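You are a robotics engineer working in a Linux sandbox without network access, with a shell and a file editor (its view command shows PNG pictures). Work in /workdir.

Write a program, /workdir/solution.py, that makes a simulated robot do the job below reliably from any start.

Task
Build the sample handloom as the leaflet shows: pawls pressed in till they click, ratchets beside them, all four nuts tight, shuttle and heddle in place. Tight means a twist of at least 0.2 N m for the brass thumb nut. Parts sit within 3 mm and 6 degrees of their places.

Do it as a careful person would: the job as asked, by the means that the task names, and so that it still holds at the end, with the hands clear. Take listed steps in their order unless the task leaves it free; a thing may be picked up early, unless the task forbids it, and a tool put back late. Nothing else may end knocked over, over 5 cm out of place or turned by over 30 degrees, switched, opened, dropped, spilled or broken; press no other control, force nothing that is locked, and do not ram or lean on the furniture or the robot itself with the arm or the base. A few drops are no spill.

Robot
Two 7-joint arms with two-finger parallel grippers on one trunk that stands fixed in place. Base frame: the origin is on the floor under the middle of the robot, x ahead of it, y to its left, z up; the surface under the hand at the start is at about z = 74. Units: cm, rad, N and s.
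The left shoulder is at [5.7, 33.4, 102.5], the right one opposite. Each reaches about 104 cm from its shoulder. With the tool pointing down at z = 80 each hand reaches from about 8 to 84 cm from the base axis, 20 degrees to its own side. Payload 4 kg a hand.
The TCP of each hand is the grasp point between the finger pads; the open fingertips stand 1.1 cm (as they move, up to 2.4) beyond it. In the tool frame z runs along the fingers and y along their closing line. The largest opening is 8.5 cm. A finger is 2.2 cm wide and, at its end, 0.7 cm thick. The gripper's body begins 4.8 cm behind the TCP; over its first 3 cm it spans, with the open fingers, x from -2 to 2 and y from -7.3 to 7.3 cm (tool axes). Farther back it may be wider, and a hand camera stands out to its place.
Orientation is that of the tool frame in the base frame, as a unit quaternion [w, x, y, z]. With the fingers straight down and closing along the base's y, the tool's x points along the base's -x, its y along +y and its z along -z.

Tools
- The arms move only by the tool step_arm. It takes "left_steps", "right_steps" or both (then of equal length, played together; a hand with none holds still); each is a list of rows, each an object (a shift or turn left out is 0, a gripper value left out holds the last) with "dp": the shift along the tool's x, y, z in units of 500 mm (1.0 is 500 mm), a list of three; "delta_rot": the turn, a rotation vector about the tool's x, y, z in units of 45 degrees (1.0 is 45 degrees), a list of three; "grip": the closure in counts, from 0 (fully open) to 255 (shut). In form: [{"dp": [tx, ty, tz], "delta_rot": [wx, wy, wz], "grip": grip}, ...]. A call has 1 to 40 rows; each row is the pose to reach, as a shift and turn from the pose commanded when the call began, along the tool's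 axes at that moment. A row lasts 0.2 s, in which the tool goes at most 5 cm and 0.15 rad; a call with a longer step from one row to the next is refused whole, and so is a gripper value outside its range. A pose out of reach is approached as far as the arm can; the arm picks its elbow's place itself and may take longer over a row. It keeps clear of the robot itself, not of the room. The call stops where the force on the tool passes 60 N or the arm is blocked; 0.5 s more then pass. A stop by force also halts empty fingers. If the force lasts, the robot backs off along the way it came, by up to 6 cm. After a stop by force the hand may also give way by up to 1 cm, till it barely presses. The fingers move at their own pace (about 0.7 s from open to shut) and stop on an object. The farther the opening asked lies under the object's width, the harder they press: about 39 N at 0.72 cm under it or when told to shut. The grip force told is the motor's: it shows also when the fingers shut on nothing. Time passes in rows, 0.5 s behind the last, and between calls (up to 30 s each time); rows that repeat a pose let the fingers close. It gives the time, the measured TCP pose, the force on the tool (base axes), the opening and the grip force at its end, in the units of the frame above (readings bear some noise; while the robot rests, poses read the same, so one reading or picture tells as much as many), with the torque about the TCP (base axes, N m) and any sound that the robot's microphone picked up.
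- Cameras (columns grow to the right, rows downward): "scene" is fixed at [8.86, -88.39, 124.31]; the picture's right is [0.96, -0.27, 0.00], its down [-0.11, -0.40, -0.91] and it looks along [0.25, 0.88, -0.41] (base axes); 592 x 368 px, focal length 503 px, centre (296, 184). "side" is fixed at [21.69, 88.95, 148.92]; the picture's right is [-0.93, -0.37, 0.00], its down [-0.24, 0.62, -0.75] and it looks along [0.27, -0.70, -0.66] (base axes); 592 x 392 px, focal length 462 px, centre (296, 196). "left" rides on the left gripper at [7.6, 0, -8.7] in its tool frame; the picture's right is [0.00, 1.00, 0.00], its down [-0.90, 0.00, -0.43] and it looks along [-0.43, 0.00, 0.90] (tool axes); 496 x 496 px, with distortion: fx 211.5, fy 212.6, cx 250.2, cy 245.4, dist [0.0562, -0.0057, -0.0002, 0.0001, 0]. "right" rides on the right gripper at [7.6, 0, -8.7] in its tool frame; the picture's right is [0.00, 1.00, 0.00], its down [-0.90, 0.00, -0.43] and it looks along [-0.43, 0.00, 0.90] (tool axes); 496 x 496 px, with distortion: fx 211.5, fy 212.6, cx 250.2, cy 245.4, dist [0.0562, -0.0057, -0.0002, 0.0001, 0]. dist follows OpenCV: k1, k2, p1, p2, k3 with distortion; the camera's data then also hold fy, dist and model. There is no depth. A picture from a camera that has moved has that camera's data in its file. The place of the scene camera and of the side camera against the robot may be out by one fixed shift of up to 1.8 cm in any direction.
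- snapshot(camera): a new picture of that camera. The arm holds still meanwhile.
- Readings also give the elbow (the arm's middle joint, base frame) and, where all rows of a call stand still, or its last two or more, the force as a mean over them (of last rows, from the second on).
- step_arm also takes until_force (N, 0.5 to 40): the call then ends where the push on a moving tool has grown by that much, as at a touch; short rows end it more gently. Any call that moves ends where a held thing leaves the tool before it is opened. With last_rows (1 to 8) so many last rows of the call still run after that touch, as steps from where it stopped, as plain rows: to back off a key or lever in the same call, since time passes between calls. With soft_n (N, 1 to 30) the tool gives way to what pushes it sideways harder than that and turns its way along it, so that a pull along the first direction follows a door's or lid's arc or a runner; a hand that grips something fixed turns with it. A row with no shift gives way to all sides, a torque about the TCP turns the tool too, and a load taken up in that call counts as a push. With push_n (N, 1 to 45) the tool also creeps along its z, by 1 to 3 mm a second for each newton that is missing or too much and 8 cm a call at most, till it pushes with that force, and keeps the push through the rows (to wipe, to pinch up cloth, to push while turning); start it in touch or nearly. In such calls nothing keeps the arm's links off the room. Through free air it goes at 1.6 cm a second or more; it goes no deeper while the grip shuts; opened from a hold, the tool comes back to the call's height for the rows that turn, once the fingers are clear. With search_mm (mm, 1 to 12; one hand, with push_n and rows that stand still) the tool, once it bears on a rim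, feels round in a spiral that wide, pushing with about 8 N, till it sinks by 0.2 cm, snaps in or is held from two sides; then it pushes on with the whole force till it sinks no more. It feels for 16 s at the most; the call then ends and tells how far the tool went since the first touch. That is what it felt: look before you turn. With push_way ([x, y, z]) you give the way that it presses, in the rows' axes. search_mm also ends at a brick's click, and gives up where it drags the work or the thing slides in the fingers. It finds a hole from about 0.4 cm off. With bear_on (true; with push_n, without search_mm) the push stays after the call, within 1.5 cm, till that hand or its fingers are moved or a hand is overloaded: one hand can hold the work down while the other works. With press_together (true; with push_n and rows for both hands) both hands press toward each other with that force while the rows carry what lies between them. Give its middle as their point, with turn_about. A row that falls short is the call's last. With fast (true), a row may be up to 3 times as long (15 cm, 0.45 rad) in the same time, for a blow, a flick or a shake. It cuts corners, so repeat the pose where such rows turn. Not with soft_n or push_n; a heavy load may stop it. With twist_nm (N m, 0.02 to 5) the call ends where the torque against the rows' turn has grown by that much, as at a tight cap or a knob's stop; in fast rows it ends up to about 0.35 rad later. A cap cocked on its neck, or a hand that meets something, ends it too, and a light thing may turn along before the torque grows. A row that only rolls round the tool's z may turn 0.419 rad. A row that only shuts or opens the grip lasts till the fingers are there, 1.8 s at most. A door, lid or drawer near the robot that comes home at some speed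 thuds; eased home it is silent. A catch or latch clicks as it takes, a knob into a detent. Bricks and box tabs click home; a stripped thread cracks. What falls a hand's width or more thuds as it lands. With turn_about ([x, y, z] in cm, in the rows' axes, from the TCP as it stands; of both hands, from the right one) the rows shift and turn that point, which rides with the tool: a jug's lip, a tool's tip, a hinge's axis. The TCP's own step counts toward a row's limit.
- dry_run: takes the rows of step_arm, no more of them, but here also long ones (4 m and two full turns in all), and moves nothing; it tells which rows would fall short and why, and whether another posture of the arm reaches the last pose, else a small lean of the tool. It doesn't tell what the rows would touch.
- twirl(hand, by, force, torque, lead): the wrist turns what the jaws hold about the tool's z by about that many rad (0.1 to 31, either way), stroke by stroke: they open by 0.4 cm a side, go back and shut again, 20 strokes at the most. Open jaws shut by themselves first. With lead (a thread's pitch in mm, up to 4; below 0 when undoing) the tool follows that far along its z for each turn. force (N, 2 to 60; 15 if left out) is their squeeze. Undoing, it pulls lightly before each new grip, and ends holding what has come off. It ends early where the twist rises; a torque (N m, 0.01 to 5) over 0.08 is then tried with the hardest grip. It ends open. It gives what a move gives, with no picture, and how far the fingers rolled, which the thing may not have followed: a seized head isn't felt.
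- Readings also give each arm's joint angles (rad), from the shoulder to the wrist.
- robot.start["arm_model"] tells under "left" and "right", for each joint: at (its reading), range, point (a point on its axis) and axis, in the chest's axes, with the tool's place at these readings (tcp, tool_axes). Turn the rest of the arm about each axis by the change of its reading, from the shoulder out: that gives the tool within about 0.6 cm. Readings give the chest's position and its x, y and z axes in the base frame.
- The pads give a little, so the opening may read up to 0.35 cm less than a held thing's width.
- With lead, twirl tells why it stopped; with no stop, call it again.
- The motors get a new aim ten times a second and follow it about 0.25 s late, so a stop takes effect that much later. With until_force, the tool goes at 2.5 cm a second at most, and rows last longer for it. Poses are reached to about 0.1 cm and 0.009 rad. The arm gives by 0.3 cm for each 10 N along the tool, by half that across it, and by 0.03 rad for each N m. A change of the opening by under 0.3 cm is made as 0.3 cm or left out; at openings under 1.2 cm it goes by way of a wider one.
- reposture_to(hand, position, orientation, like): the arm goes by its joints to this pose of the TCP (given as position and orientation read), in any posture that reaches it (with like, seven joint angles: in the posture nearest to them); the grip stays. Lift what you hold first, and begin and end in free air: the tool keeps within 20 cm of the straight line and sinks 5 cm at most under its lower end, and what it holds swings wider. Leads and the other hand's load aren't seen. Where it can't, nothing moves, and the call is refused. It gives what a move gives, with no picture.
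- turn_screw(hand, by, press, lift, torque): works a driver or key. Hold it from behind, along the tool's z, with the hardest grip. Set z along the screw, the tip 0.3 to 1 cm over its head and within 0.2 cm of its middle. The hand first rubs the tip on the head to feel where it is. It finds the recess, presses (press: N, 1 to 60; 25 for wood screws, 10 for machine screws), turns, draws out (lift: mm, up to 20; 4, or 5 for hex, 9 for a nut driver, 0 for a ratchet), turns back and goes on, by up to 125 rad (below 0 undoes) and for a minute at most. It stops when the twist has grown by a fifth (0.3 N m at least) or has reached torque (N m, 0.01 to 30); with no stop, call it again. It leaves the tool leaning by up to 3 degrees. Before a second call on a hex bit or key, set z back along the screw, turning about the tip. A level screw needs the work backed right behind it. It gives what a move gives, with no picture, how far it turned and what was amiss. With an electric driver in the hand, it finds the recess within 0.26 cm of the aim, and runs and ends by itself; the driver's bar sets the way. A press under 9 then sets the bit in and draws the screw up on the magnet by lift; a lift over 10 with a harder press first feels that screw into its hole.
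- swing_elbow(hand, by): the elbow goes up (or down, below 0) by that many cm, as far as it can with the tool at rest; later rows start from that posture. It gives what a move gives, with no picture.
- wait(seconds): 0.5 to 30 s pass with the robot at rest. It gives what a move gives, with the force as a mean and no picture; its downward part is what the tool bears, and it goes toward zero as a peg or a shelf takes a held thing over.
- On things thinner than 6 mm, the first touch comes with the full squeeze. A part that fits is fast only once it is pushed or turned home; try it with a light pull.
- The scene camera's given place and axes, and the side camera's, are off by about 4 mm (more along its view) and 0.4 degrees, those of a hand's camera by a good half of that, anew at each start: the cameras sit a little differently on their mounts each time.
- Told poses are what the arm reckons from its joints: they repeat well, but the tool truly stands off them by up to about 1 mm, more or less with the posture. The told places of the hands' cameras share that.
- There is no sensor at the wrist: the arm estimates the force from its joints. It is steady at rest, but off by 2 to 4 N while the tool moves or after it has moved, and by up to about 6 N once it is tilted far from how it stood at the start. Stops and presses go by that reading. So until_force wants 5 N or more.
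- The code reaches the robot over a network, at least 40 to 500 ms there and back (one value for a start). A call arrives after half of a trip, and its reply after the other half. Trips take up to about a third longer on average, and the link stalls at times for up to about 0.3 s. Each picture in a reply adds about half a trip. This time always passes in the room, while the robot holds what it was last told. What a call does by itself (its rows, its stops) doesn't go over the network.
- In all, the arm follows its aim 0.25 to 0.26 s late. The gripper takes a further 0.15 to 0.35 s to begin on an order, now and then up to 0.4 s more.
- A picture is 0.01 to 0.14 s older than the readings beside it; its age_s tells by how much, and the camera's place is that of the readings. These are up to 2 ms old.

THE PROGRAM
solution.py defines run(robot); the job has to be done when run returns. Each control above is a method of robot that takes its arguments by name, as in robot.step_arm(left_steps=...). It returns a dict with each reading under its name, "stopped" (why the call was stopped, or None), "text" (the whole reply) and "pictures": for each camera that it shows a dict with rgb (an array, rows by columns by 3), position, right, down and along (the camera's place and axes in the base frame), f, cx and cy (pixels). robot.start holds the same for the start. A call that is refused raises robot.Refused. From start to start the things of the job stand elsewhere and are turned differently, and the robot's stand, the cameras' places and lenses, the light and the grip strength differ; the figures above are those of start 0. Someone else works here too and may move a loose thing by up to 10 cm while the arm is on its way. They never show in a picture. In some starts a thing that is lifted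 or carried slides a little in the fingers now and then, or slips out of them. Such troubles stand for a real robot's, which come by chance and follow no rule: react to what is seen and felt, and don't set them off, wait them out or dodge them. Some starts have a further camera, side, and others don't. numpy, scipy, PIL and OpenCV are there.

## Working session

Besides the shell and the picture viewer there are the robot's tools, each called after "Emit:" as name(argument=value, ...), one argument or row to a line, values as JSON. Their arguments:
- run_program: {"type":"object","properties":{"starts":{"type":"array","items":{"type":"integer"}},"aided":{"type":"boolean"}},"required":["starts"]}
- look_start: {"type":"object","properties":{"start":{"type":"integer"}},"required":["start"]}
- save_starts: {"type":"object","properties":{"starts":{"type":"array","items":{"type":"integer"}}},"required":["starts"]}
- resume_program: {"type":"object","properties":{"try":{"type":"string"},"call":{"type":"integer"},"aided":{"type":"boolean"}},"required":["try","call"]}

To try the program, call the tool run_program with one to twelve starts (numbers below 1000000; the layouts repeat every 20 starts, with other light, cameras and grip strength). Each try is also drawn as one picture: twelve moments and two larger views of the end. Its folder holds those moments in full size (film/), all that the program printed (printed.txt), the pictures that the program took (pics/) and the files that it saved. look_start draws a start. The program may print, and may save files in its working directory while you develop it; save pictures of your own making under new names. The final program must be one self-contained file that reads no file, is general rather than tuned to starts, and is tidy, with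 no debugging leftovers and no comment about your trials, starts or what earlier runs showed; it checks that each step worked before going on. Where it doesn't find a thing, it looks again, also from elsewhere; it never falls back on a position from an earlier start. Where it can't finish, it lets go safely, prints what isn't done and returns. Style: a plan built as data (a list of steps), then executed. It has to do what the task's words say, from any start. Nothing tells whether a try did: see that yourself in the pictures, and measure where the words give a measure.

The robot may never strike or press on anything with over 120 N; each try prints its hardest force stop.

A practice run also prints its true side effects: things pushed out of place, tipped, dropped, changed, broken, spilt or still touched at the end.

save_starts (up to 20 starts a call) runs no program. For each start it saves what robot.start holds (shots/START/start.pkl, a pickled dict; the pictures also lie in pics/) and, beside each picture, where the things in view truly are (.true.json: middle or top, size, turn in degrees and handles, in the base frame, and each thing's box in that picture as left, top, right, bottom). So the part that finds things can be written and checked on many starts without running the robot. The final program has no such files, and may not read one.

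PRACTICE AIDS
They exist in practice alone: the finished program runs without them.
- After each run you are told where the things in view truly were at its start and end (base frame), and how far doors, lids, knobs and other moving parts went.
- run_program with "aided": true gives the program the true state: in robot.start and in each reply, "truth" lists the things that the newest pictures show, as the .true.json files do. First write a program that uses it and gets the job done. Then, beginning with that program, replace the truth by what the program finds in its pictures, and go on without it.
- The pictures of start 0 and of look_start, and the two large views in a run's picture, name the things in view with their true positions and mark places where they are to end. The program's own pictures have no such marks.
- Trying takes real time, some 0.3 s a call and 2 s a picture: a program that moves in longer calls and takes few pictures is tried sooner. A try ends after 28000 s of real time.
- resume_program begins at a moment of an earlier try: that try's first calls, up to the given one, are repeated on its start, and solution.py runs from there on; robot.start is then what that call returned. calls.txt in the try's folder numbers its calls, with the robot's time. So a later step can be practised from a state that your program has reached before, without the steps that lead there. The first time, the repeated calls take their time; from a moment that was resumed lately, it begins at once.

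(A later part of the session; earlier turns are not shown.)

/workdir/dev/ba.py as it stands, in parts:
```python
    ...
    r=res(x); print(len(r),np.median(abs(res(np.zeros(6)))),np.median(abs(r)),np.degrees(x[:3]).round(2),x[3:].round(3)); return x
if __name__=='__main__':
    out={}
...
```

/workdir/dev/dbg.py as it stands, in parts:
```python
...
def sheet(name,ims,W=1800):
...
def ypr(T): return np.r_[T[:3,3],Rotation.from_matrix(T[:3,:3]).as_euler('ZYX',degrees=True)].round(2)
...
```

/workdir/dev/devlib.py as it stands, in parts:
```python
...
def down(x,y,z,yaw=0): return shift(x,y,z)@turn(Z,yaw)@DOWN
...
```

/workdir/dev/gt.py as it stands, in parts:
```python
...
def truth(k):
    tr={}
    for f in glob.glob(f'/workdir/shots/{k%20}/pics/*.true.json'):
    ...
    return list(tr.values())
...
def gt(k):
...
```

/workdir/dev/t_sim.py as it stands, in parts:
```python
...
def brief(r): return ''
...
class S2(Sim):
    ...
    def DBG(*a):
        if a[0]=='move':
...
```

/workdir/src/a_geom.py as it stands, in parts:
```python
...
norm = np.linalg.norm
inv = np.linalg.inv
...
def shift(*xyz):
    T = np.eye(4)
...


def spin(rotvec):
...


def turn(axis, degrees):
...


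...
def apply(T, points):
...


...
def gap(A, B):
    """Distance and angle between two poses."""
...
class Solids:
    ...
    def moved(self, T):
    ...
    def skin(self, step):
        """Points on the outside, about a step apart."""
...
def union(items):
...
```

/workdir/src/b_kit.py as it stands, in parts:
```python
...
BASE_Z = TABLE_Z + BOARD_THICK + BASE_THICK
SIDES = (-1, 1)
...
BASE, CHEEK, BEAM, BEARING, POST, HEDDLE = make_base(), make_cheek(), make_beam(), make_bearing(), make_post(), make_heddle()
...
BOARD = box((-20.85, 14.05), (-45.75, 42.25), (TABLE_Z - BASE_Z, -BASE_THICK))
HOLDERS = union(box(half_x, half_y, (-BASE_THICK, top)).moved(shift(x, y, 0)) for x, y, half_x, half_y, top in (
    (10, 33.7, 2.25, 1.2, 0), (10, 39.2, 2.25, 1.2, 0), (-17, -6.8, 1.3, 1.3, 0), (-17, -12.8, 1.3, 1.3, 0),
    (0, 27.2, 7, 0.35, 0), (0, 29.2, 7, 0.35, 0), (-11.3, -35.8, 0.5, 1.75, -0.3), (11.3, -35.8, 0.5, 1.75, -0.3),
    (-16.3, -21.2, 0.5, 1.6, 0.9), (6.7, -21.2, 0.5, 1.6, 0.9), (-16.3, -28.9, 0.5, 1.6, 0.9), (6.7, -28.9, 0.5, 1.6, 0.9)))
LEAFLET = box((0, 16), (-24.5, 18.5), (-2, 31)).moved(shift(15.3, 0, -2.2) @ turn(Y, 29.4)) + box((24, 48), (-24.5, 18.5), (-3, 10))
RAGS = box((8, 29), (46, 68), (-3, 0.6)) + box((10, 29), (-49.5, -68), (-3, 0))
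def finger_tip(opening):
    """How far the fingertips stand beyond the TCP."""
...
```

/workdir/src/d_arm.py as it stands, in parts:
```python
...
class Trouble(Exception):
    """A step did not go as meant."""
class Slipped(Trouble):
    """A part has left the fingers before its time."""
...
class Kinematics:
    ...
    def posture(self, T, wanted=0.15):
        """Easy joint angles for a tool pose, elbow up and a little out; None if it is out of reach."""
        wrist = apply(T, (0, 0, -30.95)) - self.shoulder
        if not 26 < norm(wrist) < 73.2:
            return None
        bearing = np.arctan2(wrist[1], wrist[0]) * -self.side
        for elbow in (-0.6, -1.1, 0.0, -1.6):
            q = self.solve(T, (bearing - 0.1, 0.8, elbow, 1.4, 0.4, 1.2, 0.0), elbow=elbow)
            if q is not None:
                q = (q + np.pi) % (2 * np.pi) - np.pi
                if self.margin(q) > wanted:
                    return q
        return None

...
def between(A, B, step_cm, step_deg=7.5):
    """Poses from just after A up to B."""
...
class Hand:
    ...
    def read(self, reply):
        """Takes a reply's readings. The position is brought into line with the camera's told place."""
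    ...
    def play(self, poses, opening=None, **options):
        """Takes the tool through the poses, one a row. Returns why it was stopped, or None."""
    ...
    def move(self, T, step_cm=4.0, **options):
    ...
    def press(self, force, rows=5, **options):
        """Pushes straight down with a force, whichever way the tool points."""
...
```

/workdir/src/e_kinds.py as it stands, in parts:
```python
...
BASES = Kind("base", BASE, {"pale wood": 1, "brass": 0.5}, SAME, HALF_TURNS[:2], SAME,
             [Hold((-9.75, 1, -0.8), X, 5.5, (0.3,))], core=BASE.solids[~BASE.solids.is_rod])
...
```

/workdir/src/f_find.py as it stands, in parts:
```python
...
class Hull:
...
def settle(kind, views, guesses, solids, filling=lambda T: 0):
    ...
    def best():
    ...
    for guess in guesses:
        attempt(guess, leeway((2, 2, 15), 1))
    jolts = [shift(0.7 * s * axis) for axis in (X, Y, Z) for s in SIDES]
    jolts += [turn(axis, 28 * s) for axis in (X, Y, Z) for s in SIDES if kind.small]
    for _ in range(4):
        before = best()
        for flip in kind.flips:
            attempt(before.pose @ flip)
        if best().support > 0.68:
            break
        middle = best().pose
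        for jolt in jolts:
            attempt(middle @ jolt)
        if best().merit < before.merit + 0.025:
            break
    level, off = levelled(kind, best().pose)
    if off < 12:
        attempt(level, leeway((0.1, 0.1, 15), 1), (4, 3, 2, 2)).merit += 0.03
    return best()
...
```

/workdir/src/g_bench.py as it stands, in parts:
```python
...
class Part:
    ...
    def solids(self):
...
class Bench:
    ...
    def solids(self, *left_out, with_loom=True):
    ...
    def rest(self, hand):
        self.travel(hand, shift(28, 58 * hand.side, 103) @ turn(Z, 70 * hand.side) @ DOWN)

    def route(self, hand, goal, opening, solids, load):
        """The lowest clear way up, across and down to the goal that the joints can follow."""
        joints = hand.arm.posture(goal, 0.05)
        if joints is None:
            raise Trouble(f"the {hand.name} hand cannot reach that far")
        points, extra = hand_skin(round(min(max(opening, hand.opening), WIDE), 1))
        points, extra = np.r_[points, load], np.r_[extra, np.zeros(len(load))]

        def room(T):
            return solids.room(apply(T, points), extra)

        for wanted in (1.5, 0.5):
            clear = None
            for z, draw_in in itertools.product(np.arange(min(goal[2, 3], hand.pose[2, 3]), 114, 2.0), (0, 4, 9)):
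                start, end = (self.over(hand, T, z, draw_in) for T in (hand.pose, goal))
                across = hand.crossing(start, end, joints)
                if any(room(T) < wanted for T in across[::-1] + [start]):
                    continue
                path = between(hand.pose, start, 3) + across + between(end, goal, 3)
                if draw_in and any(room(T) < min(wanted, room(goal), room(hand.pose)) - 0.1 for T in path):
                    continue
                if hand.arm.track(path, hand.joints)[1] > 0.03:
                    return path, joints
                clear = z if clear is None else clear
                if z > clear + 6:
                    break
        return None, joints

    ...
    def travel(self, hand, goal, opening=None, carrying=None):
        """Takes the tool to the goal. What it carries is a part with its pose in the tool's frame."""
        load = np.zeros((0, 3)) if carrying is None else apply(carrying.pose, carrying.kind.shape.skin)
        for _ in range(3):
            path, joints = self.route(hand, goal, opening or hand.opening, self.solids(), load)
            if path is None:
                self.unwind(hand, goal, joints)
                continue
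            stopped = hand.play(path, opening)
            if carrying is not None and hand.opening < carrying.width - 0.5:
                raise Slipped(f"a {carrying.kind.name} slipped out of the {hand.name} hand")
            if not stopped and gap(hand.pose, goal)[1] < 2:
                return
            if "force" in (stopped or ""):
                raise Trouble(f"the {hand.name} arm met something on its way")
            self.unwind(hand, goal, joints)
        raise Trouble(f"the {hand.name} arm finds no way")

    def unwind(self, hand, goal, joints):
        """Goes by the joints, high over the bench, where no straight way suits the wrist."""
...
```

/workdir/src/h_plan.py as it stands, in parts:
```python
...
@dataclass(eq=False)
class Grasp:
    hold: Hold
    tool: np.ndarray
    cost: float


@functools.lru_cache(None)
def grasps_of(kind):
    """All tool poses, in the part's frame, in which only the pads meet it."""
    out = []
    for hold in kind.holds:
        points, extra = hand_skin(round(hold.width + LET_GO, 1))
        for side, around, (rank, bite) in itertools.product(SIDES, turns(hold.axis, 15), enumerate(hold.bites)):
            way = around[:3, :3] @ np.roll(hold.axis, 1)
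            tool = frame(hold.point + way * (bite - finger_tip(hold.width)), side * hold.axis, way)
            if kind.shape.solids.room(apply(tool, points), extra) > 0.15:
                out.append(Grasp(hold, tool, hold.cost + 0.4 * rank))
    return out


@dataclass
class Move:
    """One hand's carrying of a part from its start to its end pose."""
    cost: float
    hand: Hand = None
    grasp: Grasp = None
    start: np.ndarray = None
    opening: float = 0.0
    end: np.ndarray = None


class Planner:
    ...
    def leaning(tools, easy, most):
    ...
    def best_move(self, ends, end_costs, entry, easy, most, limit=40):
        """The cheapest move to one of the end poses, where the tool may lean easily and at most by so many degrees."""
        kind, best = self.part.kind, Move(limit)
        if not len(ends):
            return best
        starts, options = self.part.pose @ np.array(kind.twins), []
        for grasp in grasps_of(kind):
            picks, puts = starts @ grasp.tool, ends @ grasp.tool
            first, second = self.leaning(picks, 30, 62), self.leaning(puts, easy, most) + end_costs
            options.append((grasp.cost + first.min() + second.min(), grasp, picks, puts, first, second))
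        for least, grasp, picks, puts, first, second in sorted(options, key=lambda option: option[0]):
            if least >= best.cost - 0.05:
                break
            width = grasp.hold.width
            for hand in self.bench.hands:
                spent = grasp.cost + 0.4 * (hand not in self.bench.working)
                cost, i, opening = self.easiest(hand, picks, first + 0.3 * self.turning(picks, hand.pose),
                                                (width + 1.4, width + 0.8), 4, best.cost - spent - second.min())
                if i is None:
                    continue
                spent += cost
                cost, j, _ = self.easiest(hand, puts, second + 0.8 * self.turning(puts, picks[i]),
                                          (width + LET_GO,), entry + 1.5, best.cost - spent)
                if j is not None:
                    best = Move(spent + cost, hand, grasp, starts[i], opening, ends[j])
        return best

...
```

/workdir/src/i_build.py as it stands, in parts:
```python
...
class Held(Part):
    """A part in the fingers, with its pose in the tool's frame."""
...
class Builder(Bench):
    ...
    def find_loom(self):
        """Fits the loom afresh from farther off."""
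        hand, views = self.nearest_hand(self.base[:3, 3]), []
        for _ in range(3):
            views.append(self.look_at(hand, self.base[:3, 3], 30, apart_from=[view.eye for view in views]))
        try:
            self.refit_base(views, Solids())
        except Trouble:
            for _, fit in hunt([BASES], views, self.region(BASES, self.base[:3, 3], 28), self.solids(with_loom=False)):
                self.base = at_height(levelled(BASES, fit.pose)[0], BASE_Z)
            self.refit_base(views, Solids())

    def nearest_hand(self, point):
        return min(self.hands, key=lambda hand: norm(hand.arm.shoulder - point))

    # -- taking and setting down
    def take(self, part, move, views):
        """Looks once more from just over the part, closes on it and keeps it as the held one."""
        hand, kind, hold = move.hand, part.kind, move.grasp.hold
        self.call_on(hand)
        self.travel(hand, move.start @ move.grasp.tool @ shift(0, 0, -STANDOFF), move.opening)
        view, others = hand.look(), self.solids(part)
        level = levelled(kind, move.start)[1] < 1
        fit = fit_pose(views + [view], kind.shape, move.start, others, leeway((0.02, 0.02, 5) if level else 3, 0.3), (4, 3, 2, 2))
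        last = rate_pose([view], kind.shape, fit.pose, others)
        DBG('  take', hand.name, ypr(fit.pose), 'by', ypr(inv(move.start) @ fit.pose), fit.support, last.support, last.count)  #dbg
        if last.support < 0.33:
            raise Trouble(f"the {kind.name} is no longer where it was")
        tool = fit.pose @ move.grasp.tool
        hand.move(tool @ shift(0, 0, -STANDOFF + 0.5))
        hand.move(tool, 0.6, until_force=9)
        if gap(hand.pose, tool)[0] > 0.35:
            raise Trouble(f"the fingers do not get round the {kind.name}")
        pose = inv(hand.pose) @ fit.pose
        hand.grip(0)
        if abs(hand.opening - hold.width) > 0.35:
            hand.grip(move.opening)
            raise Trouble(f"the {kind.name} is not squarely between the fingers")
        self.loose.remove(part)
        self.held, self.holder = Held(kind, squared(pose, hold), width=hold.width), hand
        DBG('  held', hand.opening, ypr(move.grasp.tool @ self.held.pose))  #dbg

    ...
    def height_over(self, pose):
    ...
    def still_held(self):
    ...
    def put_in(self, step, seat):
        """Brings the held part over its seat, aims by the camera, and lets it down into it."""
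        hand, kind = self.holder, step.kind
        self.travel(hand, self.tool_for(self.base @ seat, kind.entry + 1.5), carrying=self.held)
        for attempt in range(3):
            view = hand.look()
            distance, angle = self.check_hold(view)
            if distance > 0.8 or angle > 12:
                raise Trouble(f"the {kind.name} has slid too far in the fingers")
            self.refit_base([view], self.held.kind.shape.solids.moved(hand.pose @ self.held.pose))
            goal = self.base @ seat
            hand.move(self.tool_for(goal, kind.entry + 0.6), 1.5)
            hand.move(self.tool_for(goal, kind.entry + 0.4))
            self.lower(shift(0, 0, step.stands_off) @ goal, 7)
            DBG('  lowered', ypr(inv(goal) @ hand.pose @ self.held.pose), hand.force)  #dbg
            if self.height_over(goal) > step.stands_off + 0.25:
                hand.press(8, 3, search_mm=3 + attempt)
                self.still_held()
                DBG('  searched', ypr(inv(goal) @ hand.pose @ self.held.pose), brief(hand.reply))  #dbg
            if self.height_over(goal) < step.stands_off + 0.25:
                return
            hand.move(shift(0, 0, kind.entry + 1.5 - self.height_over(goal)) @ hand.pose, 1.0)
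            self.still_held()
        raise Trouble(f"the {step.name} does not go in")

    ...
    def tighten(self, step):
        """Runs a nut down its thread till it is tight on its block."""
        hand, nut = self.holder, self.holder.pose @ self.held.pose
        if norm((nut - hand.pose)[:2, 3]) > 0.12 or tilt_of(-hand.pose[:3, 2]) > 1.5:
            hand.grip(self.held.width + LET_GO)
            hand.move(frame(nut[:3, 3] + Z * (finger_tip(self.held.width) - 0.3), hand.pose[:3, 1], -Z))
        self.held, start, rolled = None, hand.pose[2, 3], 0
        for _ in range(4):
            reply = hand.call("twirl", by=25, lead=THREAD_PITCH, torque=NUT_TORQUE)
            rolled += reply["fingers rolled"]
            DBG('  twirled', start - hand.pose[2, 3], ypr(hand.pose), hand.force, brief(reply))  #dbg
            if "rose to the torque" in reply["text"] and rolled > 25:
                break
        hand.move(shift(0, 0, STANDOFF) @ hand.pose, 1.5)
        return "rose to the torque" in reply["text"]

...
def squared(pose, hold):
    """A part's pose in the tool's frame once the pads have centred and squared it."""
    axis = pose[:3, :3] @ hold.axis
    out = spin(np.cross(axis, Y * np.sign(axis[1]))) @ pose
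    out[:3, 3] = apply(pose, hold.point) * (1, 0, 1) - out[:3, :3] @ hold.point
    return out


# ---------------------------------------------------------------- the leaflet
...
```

View /workdir/v/a.png

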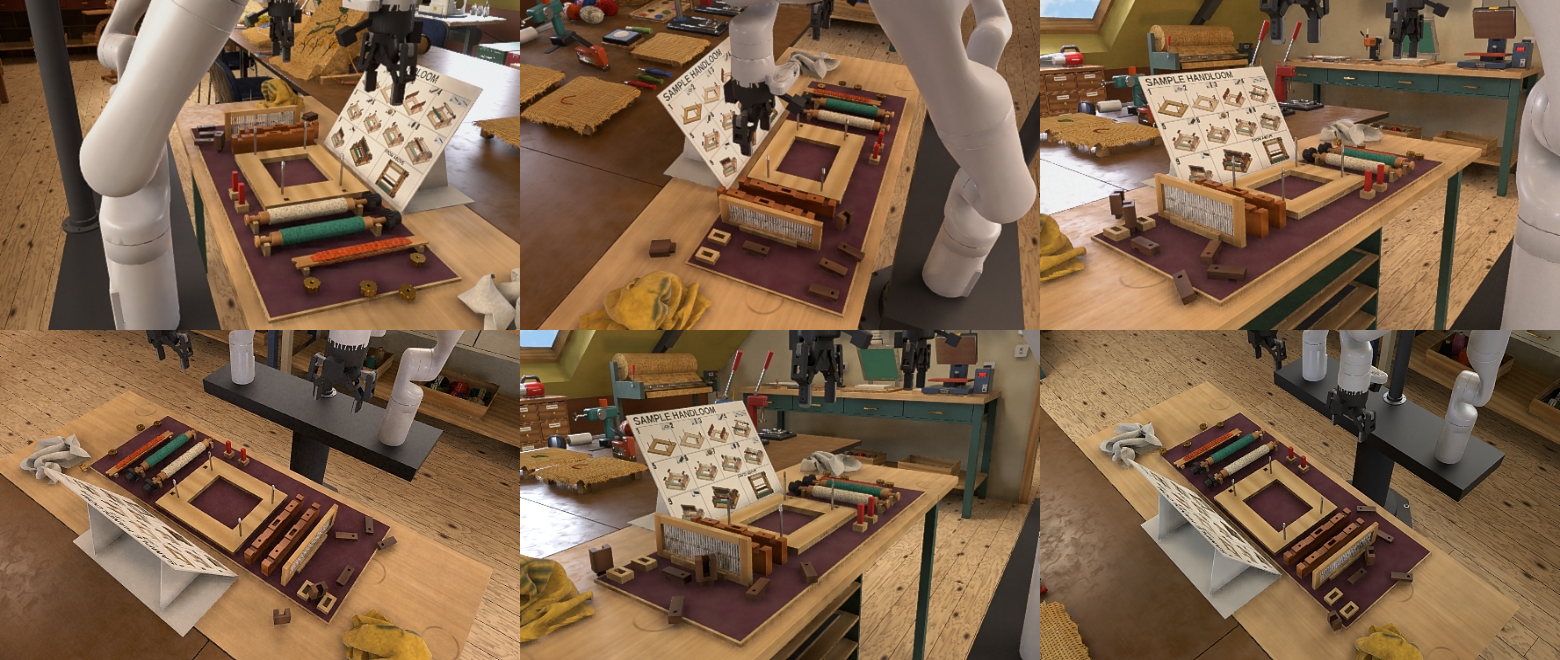

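```bash
cd /workdir; python3 - <<'EOF'
import re
def sub(f,a,b,n=1):
    s=open(f).read(); assert s.count(a)>=1,(f,a); open(f,'w').write(s.replace(a,b) if n==0 else s.replace(a,b,n))
sub('src/d_arm.py',"""        if not 26 < norm(wrist) < 73.2:
            return None
""","""        apart = norm((apply(T, ((0, 0, 0), (0, 0, -30.95))) - self.shoulder * (1, -1, 1))[:, :2], axis=1).min()
        if not 26 < norm(wrist) < 73.2 or apart < 30:
            return None
""")
sub('src/g_bench.py',"shift(28, 58 * hand.side, 103) @ turn(Z, 70 * hand.side)","shift(14, 69 * hand.side, 103) @ turn(Z, 90 * hand.side)")
sub('src/g_bench.py','''        """The lowest clear way up, across and down to the goal that the joints can follow."""''','''        """The lowest clear way to the goal that the joints can follow, in three legs: up, across and down."""''')
sub('src/g_bench.py',"""                path = between(hand.pose, start, 3) + across + between(end, goal, 3)
""","""                legs = between(hand.pose, start, 2), across, between(end, goal, 2.5)
                path = sum(legs, [])
""")
sub('src/g_bench.py',"return path, joints","return legs, joints")
sub('src/g_bench.py',"""            path, joints = self.route(hand, goal, opening or hand.opening, self.solids(), load)
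            if path is None:
                self.unwind(hand, goal, joints)
                continue
            stopped = hand.play(path, opening)
            if carrying is not None and hand.opening < carrying.width - 0.5:
                raise Slipped(f"a {carrying.kind.name} slipped out of the {hand.name} hand")
            if not stopped and gap(hand.pose, goal)[1] < 2:
                return
            if "force" in (stopped or ""):
                raise Trouble(f"the {hand.name} arm met something on its way")
            self.unwind(hand, goal, joints)
""","""            legs, joints = self.route(hand, goal, opening or hand.opening, self.solids(), load)
            for leg in legs or ():
                if leg is not legs[1] and len(leg) == 1 and gap(hand.pose, leg[0])[0] < 0.15:
                    continue
                stopped = hand.play(leg, opening if leg is legs[1] else None)
                if carrying is not None and hand.opening < carrying.width - 0.5:
                    raise Slipped(f"a {carrying.kind.name} slipped out of the {hand.name} hand")
                if "force" in (stopped or ""):
                    raise Trouble(f"the {hand.name} arm met something on its way")
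                if stopped:
                    break
            if legs and not stopped and gap(hand.pose, goal)[1] < 2:
                return
            self.unwind(hand, goal, joints)
""")
sub('src/f_find.py',"""        if best().support > 0.68:
            break
        middle""","""        if best().merit > before.merit + 0.04:
            continue
        if best().support > 0.68:
            break
        middle""")
sub('src/f_find.py',"for _ in range(4):\n        before","for _ in range(5):\n        before")
sub('src/i_build.py',"""            if self.height_over(goal) > step.stands_off + 0.25:
                hand.press(8, 3, search_mm=3 + attempt)
                self.still_held()
                DBG('  searched', ypr(inv(goal) @ hand.pose @ self.held.pose), brief(hand.reply))  #dbg
            if self.height_over(goal) < step.stands_off + 0.25:
                return
""","""            for _ in range(3):
                before = self.height_over(goal)
                if before < step.stands_off + 0.25:
                    return
                hand.press(8, 3, search_mm=3 + attempt)
                self.still_held()
                DBG('  searched', ypr(inv(goal) @ hand.pose @ self.held.pose), brief(hand.reply)[:150])  #dbg
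                if self.height_over(goal) > before - 0.3:
                    break
            if self.height_over(goal) < step.stands_off + 0.25:
                return
""")
EOF
cat > dev/sub.py <<'EOF'
def sub(f,a,b):
    f='/workdir/src/'+f;s=open(f).read(); assert s.count(a)==1,(f,s.count(a),a); open(f,'w').write(s.replace(a,b))
EOF
export OMP_NUM_THREADS=1; (timeout 570 python3 dev/t_sim.py 7 0 2 5 8 10 4 6 9 11 > /tmp/a.txt 2>&1 &) ; timeout 570 python3 dev/t_sim.py 1 3 12 15 16 19 13 14 17 18 > /tmp/b.txt 2>&1; sleep 5; cat /tmp/a.txt /tmp/b.txt | cut -c1-420
```

```text
7 [44.5  2.3] t1393 cpu22 {'rep': 2, 'pic': 123, 'short': 0} bp:L0.1 fp:L0.1 lc:L0.1 rc:L2.9 wb:L0.5 cb:L0.7 blbb:L1.3 flbb:L2.6 brbb:L3.1 frbb:L*5.2 frbb:L3.1 bln:R0.0 fln:R0.5 brn:R1.2 frn:R*5.0 frn:R0.7 lhb:L0.1 rhb:L0.9 s:R0.5 h:L0.5 []
0 [44.5  7.3] t339 cpu129 {'rep': 0, 'pic': 87, 'short': 0} bp:R0.1 fp:R0.1 lc:R0.4 ['right cheek: no hand can take the cheek as it lies', 'right cheek: no hand can take the cheek as it lies', 'right cheek: no hand can take the cheek as it lies', 'right cheek: no hand can take the cheek as it lies']
2 [64.5  7.3] t1429 cpu14 {'rep': 1, 'pic': 121, 'short': 0} shift[-2.7 -1.5] 69.5 bp:R0.1 fp:R0.1 lc:L0.1 rc:L2.9 wb:L1.4 cb:R0.5 blbb:L0.3 flbb:L0.4 brbb:L2.4 frbb:L2.4 bln:R*3.6 bln:L0.5 fln:R0.8 brn:R0.4 frn:R0.0 lhb:L0.9 rhb:L3.3 s:R0.5 h:L0.5 []
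5 [64.5  2.3] t1496 cpu33 {'rep': 0, 'pic': 153, 'short': 0} bp:R0.2 fp:R0.1 lc:L0.1 rc:L*6.8 rc:R0.5 wb:R2.0 cb:R0.5 blbb:L0.5 flbb:L0.5 brbb:L3.4 frbb:L3.1 bln:R*3.6 bln:L0.7 fln:R0.6 brn:R0.8 frn:R0.4 lhb:L1.8 ['right heddle block: no hand can take the heddle block as it lies', 'right heddle block: no hand can take the heddle block as it lies', 'right heddle block: no hand can take the heddle block as it lies', 'r
8 [64.5 -2.7] t550 cpu48 {'rep': 0, 'pic': 85, 'short': 0} bp:R0.1 fp:R0.1 lc:L0.1 ['right cheek: no hand can take the cheek as it lies', 'right cheek: no hand can take the cheek as it lies', 'right cheek: no hand can take the cheek as it lies', 'right cheek: no hand can take the cheek as it lies']
10 [64.5  2.3] t1453 cpu25 {'rep': 0, 'pic': 123, 'short': 0} bp:R0.2 fp:R0.1 lc:L0.1 rc:L*6.8 rc:R0.5 wb:R2.0 cb:R0.5 blbb:L0.6 flbb:L0.7 brbb:L3.5 frbb:L3.1 bln:R*3.6 bln:L0.7 fln:R0.6 brn:R0.8 frn:R0.4 lhb:L0.8 rhb:L2.2 s:R0.5 h:L0.5 []
1 [44.5 -2.7] t1437 cpu31 {'rep': 5, 'pic': 126, 'short': 16} bp:L0.5 fp:R0.5 lc:R0.1 rc:R3.0 wb:R0.5 cb:R0.5 blbb:L1.2 flbb:L1.0 brbb:L*5.8 brbb:L3.5 frbb:L4.8 bln:R0.0 fln:R0.7 brn:R0.7 frn:R*6.0 frn:R0.4 lhb:L0.5 rhb:L0.3 s:R0.5 h:L0.5 ['shuttle: the right arm finds no way']
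3 [49.5  2.3] t1331 cpu14 {'rep': 2, 'pic': 115, 'short': 7} bp:L0.1 fp:L0.1 lc:L0.1 rc:L2.9 wb:L0.5 cb:L0.7 blbb:L0.7 flbb:L0.4 brbb:L2.9 frbb:L3.7 bln:R0.4 fln:R0.1 brn:R0.5 frn:R1.0 lhb:L0.5 rhb:L0.2 s:R0.5 h:L0.5 []
12 [59.5  2.3] t1478 cpu17 {'rep': 1, 'pic': 149, 'short': 0} bp:R0.1 fp:R0.1 lc:L0.1 rc:L3.0 wb:L1.2 cb:R0.5 blbb:L0.4 flbb:L0.8 brbb:R2.3 frbb:L3.1 bln:R*3.5 bln:L0.4 fln:R0.1 brn:R0.1 frn:R2.2 lhb:L0.1 ['right heddle block: no hand can take the heddle block as it lies', 'right heddle block: no hand can take the heddle block as it lies', 'right heddle block: no hand can take the heddle block as it lies', 'right hed
15 [64.5 12.3] t1497 cpu22 {'rep': 2, 'pic': 129, 'short': 1} shift[-2.7  2.5] 70.6 bp:L0.8 fp:L0.1 lc:L0.1 rc:L2.9 wb:L0.8 cb:R0.5 blbb:L0.5 flbb:L0.7 brbb:L2.5 frbb:L9.4 bln:R*3.5 bln:L0.4 fln:R*3.5 fln:L0.4 brn:R*3.7 brn:L1.1 frn:R0.1 lhb:L1.8 rhb:L4.2 s:R1.3 h:L0.5 []
16 [64.5 -7.7] t1495 cpu32 {'rep': 1, 'pic': 129, 'short': 0} shift[-2.7  1.5] 69.5 bp:R0.1 fp:R0.1 lc:L0.1 rc:L*6.8 rc:L1.6 wb:R1.0 cb:R0.5 blbb:L0.7 flbb:L0.4 brbb:L*3.6 brbb:R2.9 frbb:L3.3 bln:R*3.6 bln:L0.8 fln:R0.1 brn:R0.1 frn:R0.5 lhb:L1.4 rhb:L5.0 s:R0.5 h:L1.1 []
19 [44.5 -2.7] t1526 cpu17 {'rep': 1, 'pic': 145, 'short': 0} bp:L0.5 fp:R0.5 lc:R0.1 rc:R3.0 wb:R0.5 cb:R0.5 blbb:L0.8 flbb:L1.4 brbb:L2.9 frbb:L2.4 bln:R0.0 fln:R0.4 brn:R1.2 frn:R1.5 lhb:L0.2 ['right heddle block: no hand can take the heddle block as it lies', 'right heddle block: no hand can take the heddle block as it lies', 'right heddle block: no hand can take the heddle block as it lies', 'right heddle block:
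13 [49.5  7.3] t1412 cpu22 {'rep': 1, 'pic': 125, 'short': 0} bp:R0.1 fp:R0.1 lc:L0.1 rc:L2.9 wb:L0.5 cb:L0.5 blbb:L0.3 flbb:L1.0 brbb:L2.9 frbb:L*5.5 frbb:L3.1 bln:R*3.6 bln:L0.4 fln:R0.1 brn:R0.6 frn:R1.2 lhb:L0.7 rhb:L0.6 s:R0.5 h:L0.5 []
14 [49.5  2.3] t322 cpu83 {'rep': 0, 'pic': 85, 'short': 0} bp:L0.1 fp:L0.1 lc:L0.1 ['right cheek: no hand can take the cheek as it lies', 'right cheek: no hand can take the cheek as it lies', 'right cheek: no hand can take the cheek as it lies', 'right cheek: no hand can take the cheek as it lies']
17 [59.5  2.3] t1439 cpu24 {'rep': 0, 'pic': 123, 'short': 0} bp:R0.1 fp:R0.1 lc:L0.0 rc:L2.9 wb:L1.2 cb:R0.5 blbb:L0.4 flbb:L0.3 brbb:L*3.6 brbb:R3.0 frbb:L4.9 bln:R*3.6 bln:L0.4 fln:R0.1 brn:R0.0 frn:R0.4 lhb:L0.1 rhb:L0.7 s:R0.5 h:L0.5 []
18 [59.5 -2.7] t1668 cpu34 {'rep': 1, 'pic': 153, 'short': 0} bp:R0.1 fp:R0.1 lc:L0.1 rc:L*6.6 rc:R0.6 wb:R0.8 cb:R0.5 blbb:L0.4 flbb:L0.7 brbb:L5.8 frbb:L3.9 bln:R*3.5 bln:L0.4 fln:R0.0 brn:R0.1 frn:R0.1 lhb:L0.1 ['right heddle block: no hand can take the heddle block as it lies', 'right heddle block: no hand can take the heddle block as it lies', 'right heddle block: no hand can take the heddle block as it lies', '
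```

```bash
cd /workdir; python3 - <<'EOF'
exec(open('dev/sub.py').read())
sub('h_plan.py','''class Grasp:
    hold: Hold
    tool: np.ndarray
    cost: float
''','''class Grasp:
    """The tool's pose in a held part's frame, and the poses from which closing the fingers leads to it."""
    hold: Hold
    tool: np.ndarray
    approaches: np.ndarray
    cost: float
''')
sub('h_plan.py','''            if kind.shape.solids.room(apply(tool, points), extra) > 0.15:
                out.append(Grasp(hold, tool, hold.cost + 0.4 * rank))
''','''            if kind.shape.solids.room(apply(tool, points), extra) > 0.15:
                pivot = shift(0, 0, finger_tip(hold.width) - 0.7)
                askew = [tool @ pivot @ turn(X, 10 * s) @ inv(pivot) for s in SIDES if kind is not BASES]
                askew = [T for T in askew if kind.shape.solids.room(apply(T, points), extra) > 0.08]
                out.append(Grasp(hold, tool, np.array([tool] + askew), hold.cost + 0.4 * rank))
''')
sub('h_plan.py','''    start: np.ndarray = None
    opening''','''    start: np.ndarray = None
    approach: np.ndarray = None
    opening''')
sub('h_plan.py','''            picks, puts = starts @ grasp.tool, ends @ grasp.tool
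            first, second = self.leaning(picks, 30, 62), self.leaning(puts, easy, most) + end_costs
''','''            picks, puts = (grasp.approaches[:, None] @ starts[None]).reshape(-1, 4, 4), ends @ grasp.tool
            first = self.leaning(picks, 30, 62) + 1.5 * (np.arange(len(picks)) >= len(starts))
            second = self.leaning(puts, easy, most) + end_costs
'''.replace('grasp.approaches[:, None] @ starts[None]','starts[None] @ grasp.approaches[:, None]'))
sub('h_plan.py','''                    best = Move(spent + cost, hand, grasp, starts[i], opening, ends[j])''',
'''                    way, twin = divmod(i, len(starts))
                    best = Move(spent + cost, hand, grasp, starts[twin], grasp.approaches[way], opening, ends[j])''')
s=open('src/i_build.py').read()
s=s.replace("move.start @ move.grasp.tool","move.start @ move.approach").replace("tool = fit.pose @ move.grasp.tool","tool = fit.pose @ move.approach")
s=s.replace("self.held, self.holder = Held(kind, squared(pose, hold), width=hold.width), hand","self.held, self.holder = Held(kind, squared(pose, hold), width=hold.width), hand")
open('src/i_build.py','w').write(s)
sub('i_build.py','''    out = spin(np.cross(axis, Y * np.sign(axis[1]))) @ pose
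    out[:3, 3] = apply(pose, hold.point) * (1, 0, 1) - out[:3, :3] @ hold.point
    return out''','''    out = spin(np.cross(axis, Y * np.sign(axis[1]))) @ pose
    pinched = apply(inv(pose), (0, 0, finger_tip(hold.width) - 0.7))
    pinched += hold.axis * (hold.axis @ (hold.point - pinched))
    out[:3, 3] = apply(pose, pinched) * (1, 0, 1) - out[:3, :3] @ pinched
    return out''')
EOF
export OMP_NUM_THREADS=1; (timeout 570 python3 dev/t_sim.py 7 0 > /tmp/a.txt 2>&1 &) ; timeout 570 python3 dev/t_sim.py 8 14 > /tmp/b.txt 2>&1; sleep 25; cat /tmp/a.txt /tmp/b.txt | cut -c1-420; python3 - <<'EOF'
exec(open('/workdir/dev/gt.py').read())
import numpy as np
for k in range(20):
    T=truth(k);C=np.mean([t['centre'] for t in T if t['name']=='ratchet pawl'],0)+(17,9.8,0);C[2]=0
    print(k,C[:2].round(1),[(t['name'][:9],(np.array(t['centre'])-C).round(1).tolist(),t['yaw'],t['tilt']) for t in T if t['tilt']>3 and 'beam' not in t['name']])
EOF
```

```text
7 [44.5  2.3] t1385 cpu27 {'rep': 3, 'pic': 119, 'short': 0} bp:L0.1 fp:L0.1 lc:L0.1 rc:L1.8 wb:L0.5 cb:L0.7 blbb:L1.3 flbb:L2.6 brbb:L3.1 frbb:L*5.2 frbb:L3.1 bln:R0.0 fln:R0.5 brn:R1.2 frn:R2.8 lhb:L0.1 rhb:L0.9 s:R0.5 h:L0.5 []
0 [44.5  7.3] t1370 cpu33 {'rep': 0, 'pic': 121, 'short': 0} bp:R0.1 fp:R0.1 lc:R0.4 rc:L1.8 wb:L0.5 cb:L0.5 blbb:L2.0 flbb:L2.7 brbb:L3.1 frbb:L8.0 bln:R0.4 fln:R0.1 brn:R0.6 frn:R2.7 lhb:L2.2 rhb:L*10.5 rhb:L1.2 s:R0.5 h:L0.5 []

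11 [44.5 -2.7] t671 cpu57 {'rep': 0, 'pic': 115, 'short': 0} bp:L0.5 fp:R0.5 lc:R0.1 rc:R3.0 wb:R0.5 cb:R0.5 blbb:L0.6 flbb:L0.9 brbb:L3.0 ['front right bearing block: no hand can take the bearing block as it lies', 'front right bearing block: no hand can take the bearing block as it lies', 'front right bearing block: no hand can take the bearing block as it lies', 'front right bearing block: no hand can take the bea
8 [64.5 -2.7] t1495 cpu27 {'rep': 0, 'pic': 126, 'short': 0} bp:R0.1 fp:R0.1 lc:L0.1 rc:L3.6 wb:R1.2 cb:R0.5 blbb:L1.0 flbb:L1.0 brbb:R3.4 frbb:L3.2 bln:R*3.6 bln:L1.3 fln:R0.0 brn:R0.3 frn:R0.1 lhb:L0.1 rhb:L3.6 s:R0.5 h:L1.3 h:R0.1 ['heddle: the left hand cannot reach that far']
14 [49.5  2.3] t322 cpu90 {'rep': 0, 'pic': 85, 'short': 0} bp:L0.1 fp:L0.1 lc:L0.1 ['right cheek: no hand can take the cheek as it lies', 'right cheek: no hand can take the cheek as it lies', 'right cheek: no hand can take the cheek as it lies', 'right cheek: no hand can take the cheek as it lies']
0 [44.5  7.3] [('heddle bl', [20.3, 40.6, 75.0], 69.0, 90)]
1 [44.5 -2.7] [('brass thu', [-12.0, -46.6, 75.1], -15.0, 46)]
2 [64.5  7.3] [('bearing b', [-14.4, 43.1, 75.3], 63.0, 17)]
3 [49.5  2.3] [('heddle bl', [8.2, 36.5, 77.6], -126.0, 7), ('brass thu', [-12.5, -46.9, 74.9], -71.0, 10), ('brass thu', [-0.3, -47.2, 75.3], 4.0, 90)]
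4 [44.5 -2.7] [('bearing b', [-16.3, 43.1, 75.3], -144.0, 13), ('brass thu', [-8.5, -47.3, 75.3], -171.0, 90)]
5 [64.5  2.3] [('heddle bl', [19.9, 38.2, 75.0], 63.0, 90), ('brass thu', [-13.1, -46.7, 75.1], -161.0, 44)]
6 [49.5  2.3] [('bearing b', [-15.9, 42.7, 75.3], -73.0, 25)]
7 [44.5  2.3] [('brass thu', [-10.0, -46.8, 74.9], 76.0, 10)]
8 [64.5 -2.7] []
9 [49.5  7.3] []
10 [64.5  2.3] [('brass thu', [-0.5, -46.5, 75.2], 17.0, 53)]
11 [44.5 -2.7] []
12 [59.5  2.3] [('heddle bl', [19.2, 41.7, 75.0], -97.0, 90), ('bearing b', [-13.4, 42.5, 75.4], -26.0, 15)]
13 [49.5  7.3] [('brass thu', [-13.9, -46.8, 74.9], -10.0, 10)]
14 [49.5  2.3] []
15 [64.5 12.3] []
16 [64.5 -7.7] [('brass thu', [-8.0, -46.8, 75.1], -75.0, 43)]
17 [59.5  2.3] [('brass thu', [-7.2, -46.6, 75.2], -4.0, 44), ('brass thu', [0.3, -47.8, 75.3], 8.0, 90)]
18 [59.5 -2.7] [('heddle bl', [20.2, 37.7, 75.0], 116.0, 90)]
19 [44.5 -2.7] [('heddle bl', [16.2, 40.3, 75.2], -143.0, 94), ('bearing b', [-5.4, 43.6, 75.1], -103.0, 37), ('brass thu', [-12.5, -46.7, 74.9], 26.0, 11)]
```

```bash
cd /workdir; pkill -f t_sim; cat > /tmp/t1.py <<'EOF'
exec(open('/workdir/dev/t_sim.py').read().split("V='-v'")[0])
import matplotlib
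EOF
cat > dev/t_top.py <<'EOF'
exec(open('/workdir/dev/t_sim.py').read().split("V='-v'")[0])
def top(solids,C,lo,hi,S=14):
    im=np.full((int((hi[0]-lo[0])*S),int((hi[1]-lo[1])*S),3),255,np.uint8)
    order=np.argsort([apply(T,np.array(list(itertools.product(*[(-x,x) for x in h]))))[:,2].max() for T,h in zip(solids.poses,solids.halves)])
    for i in order:
        T,h=solids.poses[i],solids.halves[i];P=solids[[i]].skin(max(0.5,h.max()/6)) if solids.is_rod[i] else apply(T,np.array(list(itertools.product(*[(-x,x) for x in h]))))
        z=P[:,2].max();uv=np.c_[(hi[1]-(P[:,1]-C[1]))*S,(hi[0]-(P[:,0]-C[0]))*S].astype(np.int32);H=cv2.convexHull(uv)
        c=cv2.applyColorMap(np.uint8([[np.clip((z-73.5)*24,0,255)]]),cv2.COLORMAP_TURBO)[0,0].tolist();cv2.fillPoly(im,[H],c);cv2.polylines(im,[H],True,(0,0,0))
    return im
if __name__=='__main__' and sys.argv[0].endswith('t_top.py'):
  ims=[]
  for k in map(int,sys.argv[1:]):
    G=gt(k);C=np.mean([T[:3,3] for n,_,T,_ in G if n=='pawl'],0)+(17,9.8,0);B=shift(C[0],C[1],BASE_Z)
    s=(BOARD+HOLDERS+LEAFLET+RAGS+BASE.solids).moved(B)+union(sh.solids.moved(T@turn(X,90) if n=='post' and tl>60 else T) for n,sh,T,tl in G)
    im=top(s,C,(-25,10),(26,50),11);cv2.putText(im,'%d (%.1f %.1f)'%(k,C[0],C[1]),(5,20),0,0.6,(0,0,255),2);ims.append(im)
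  sheet('a',ims)
EOF
python3 dev/t_top.py 14 11 5 12 18 19 15 0
```

```text
(no output)
```

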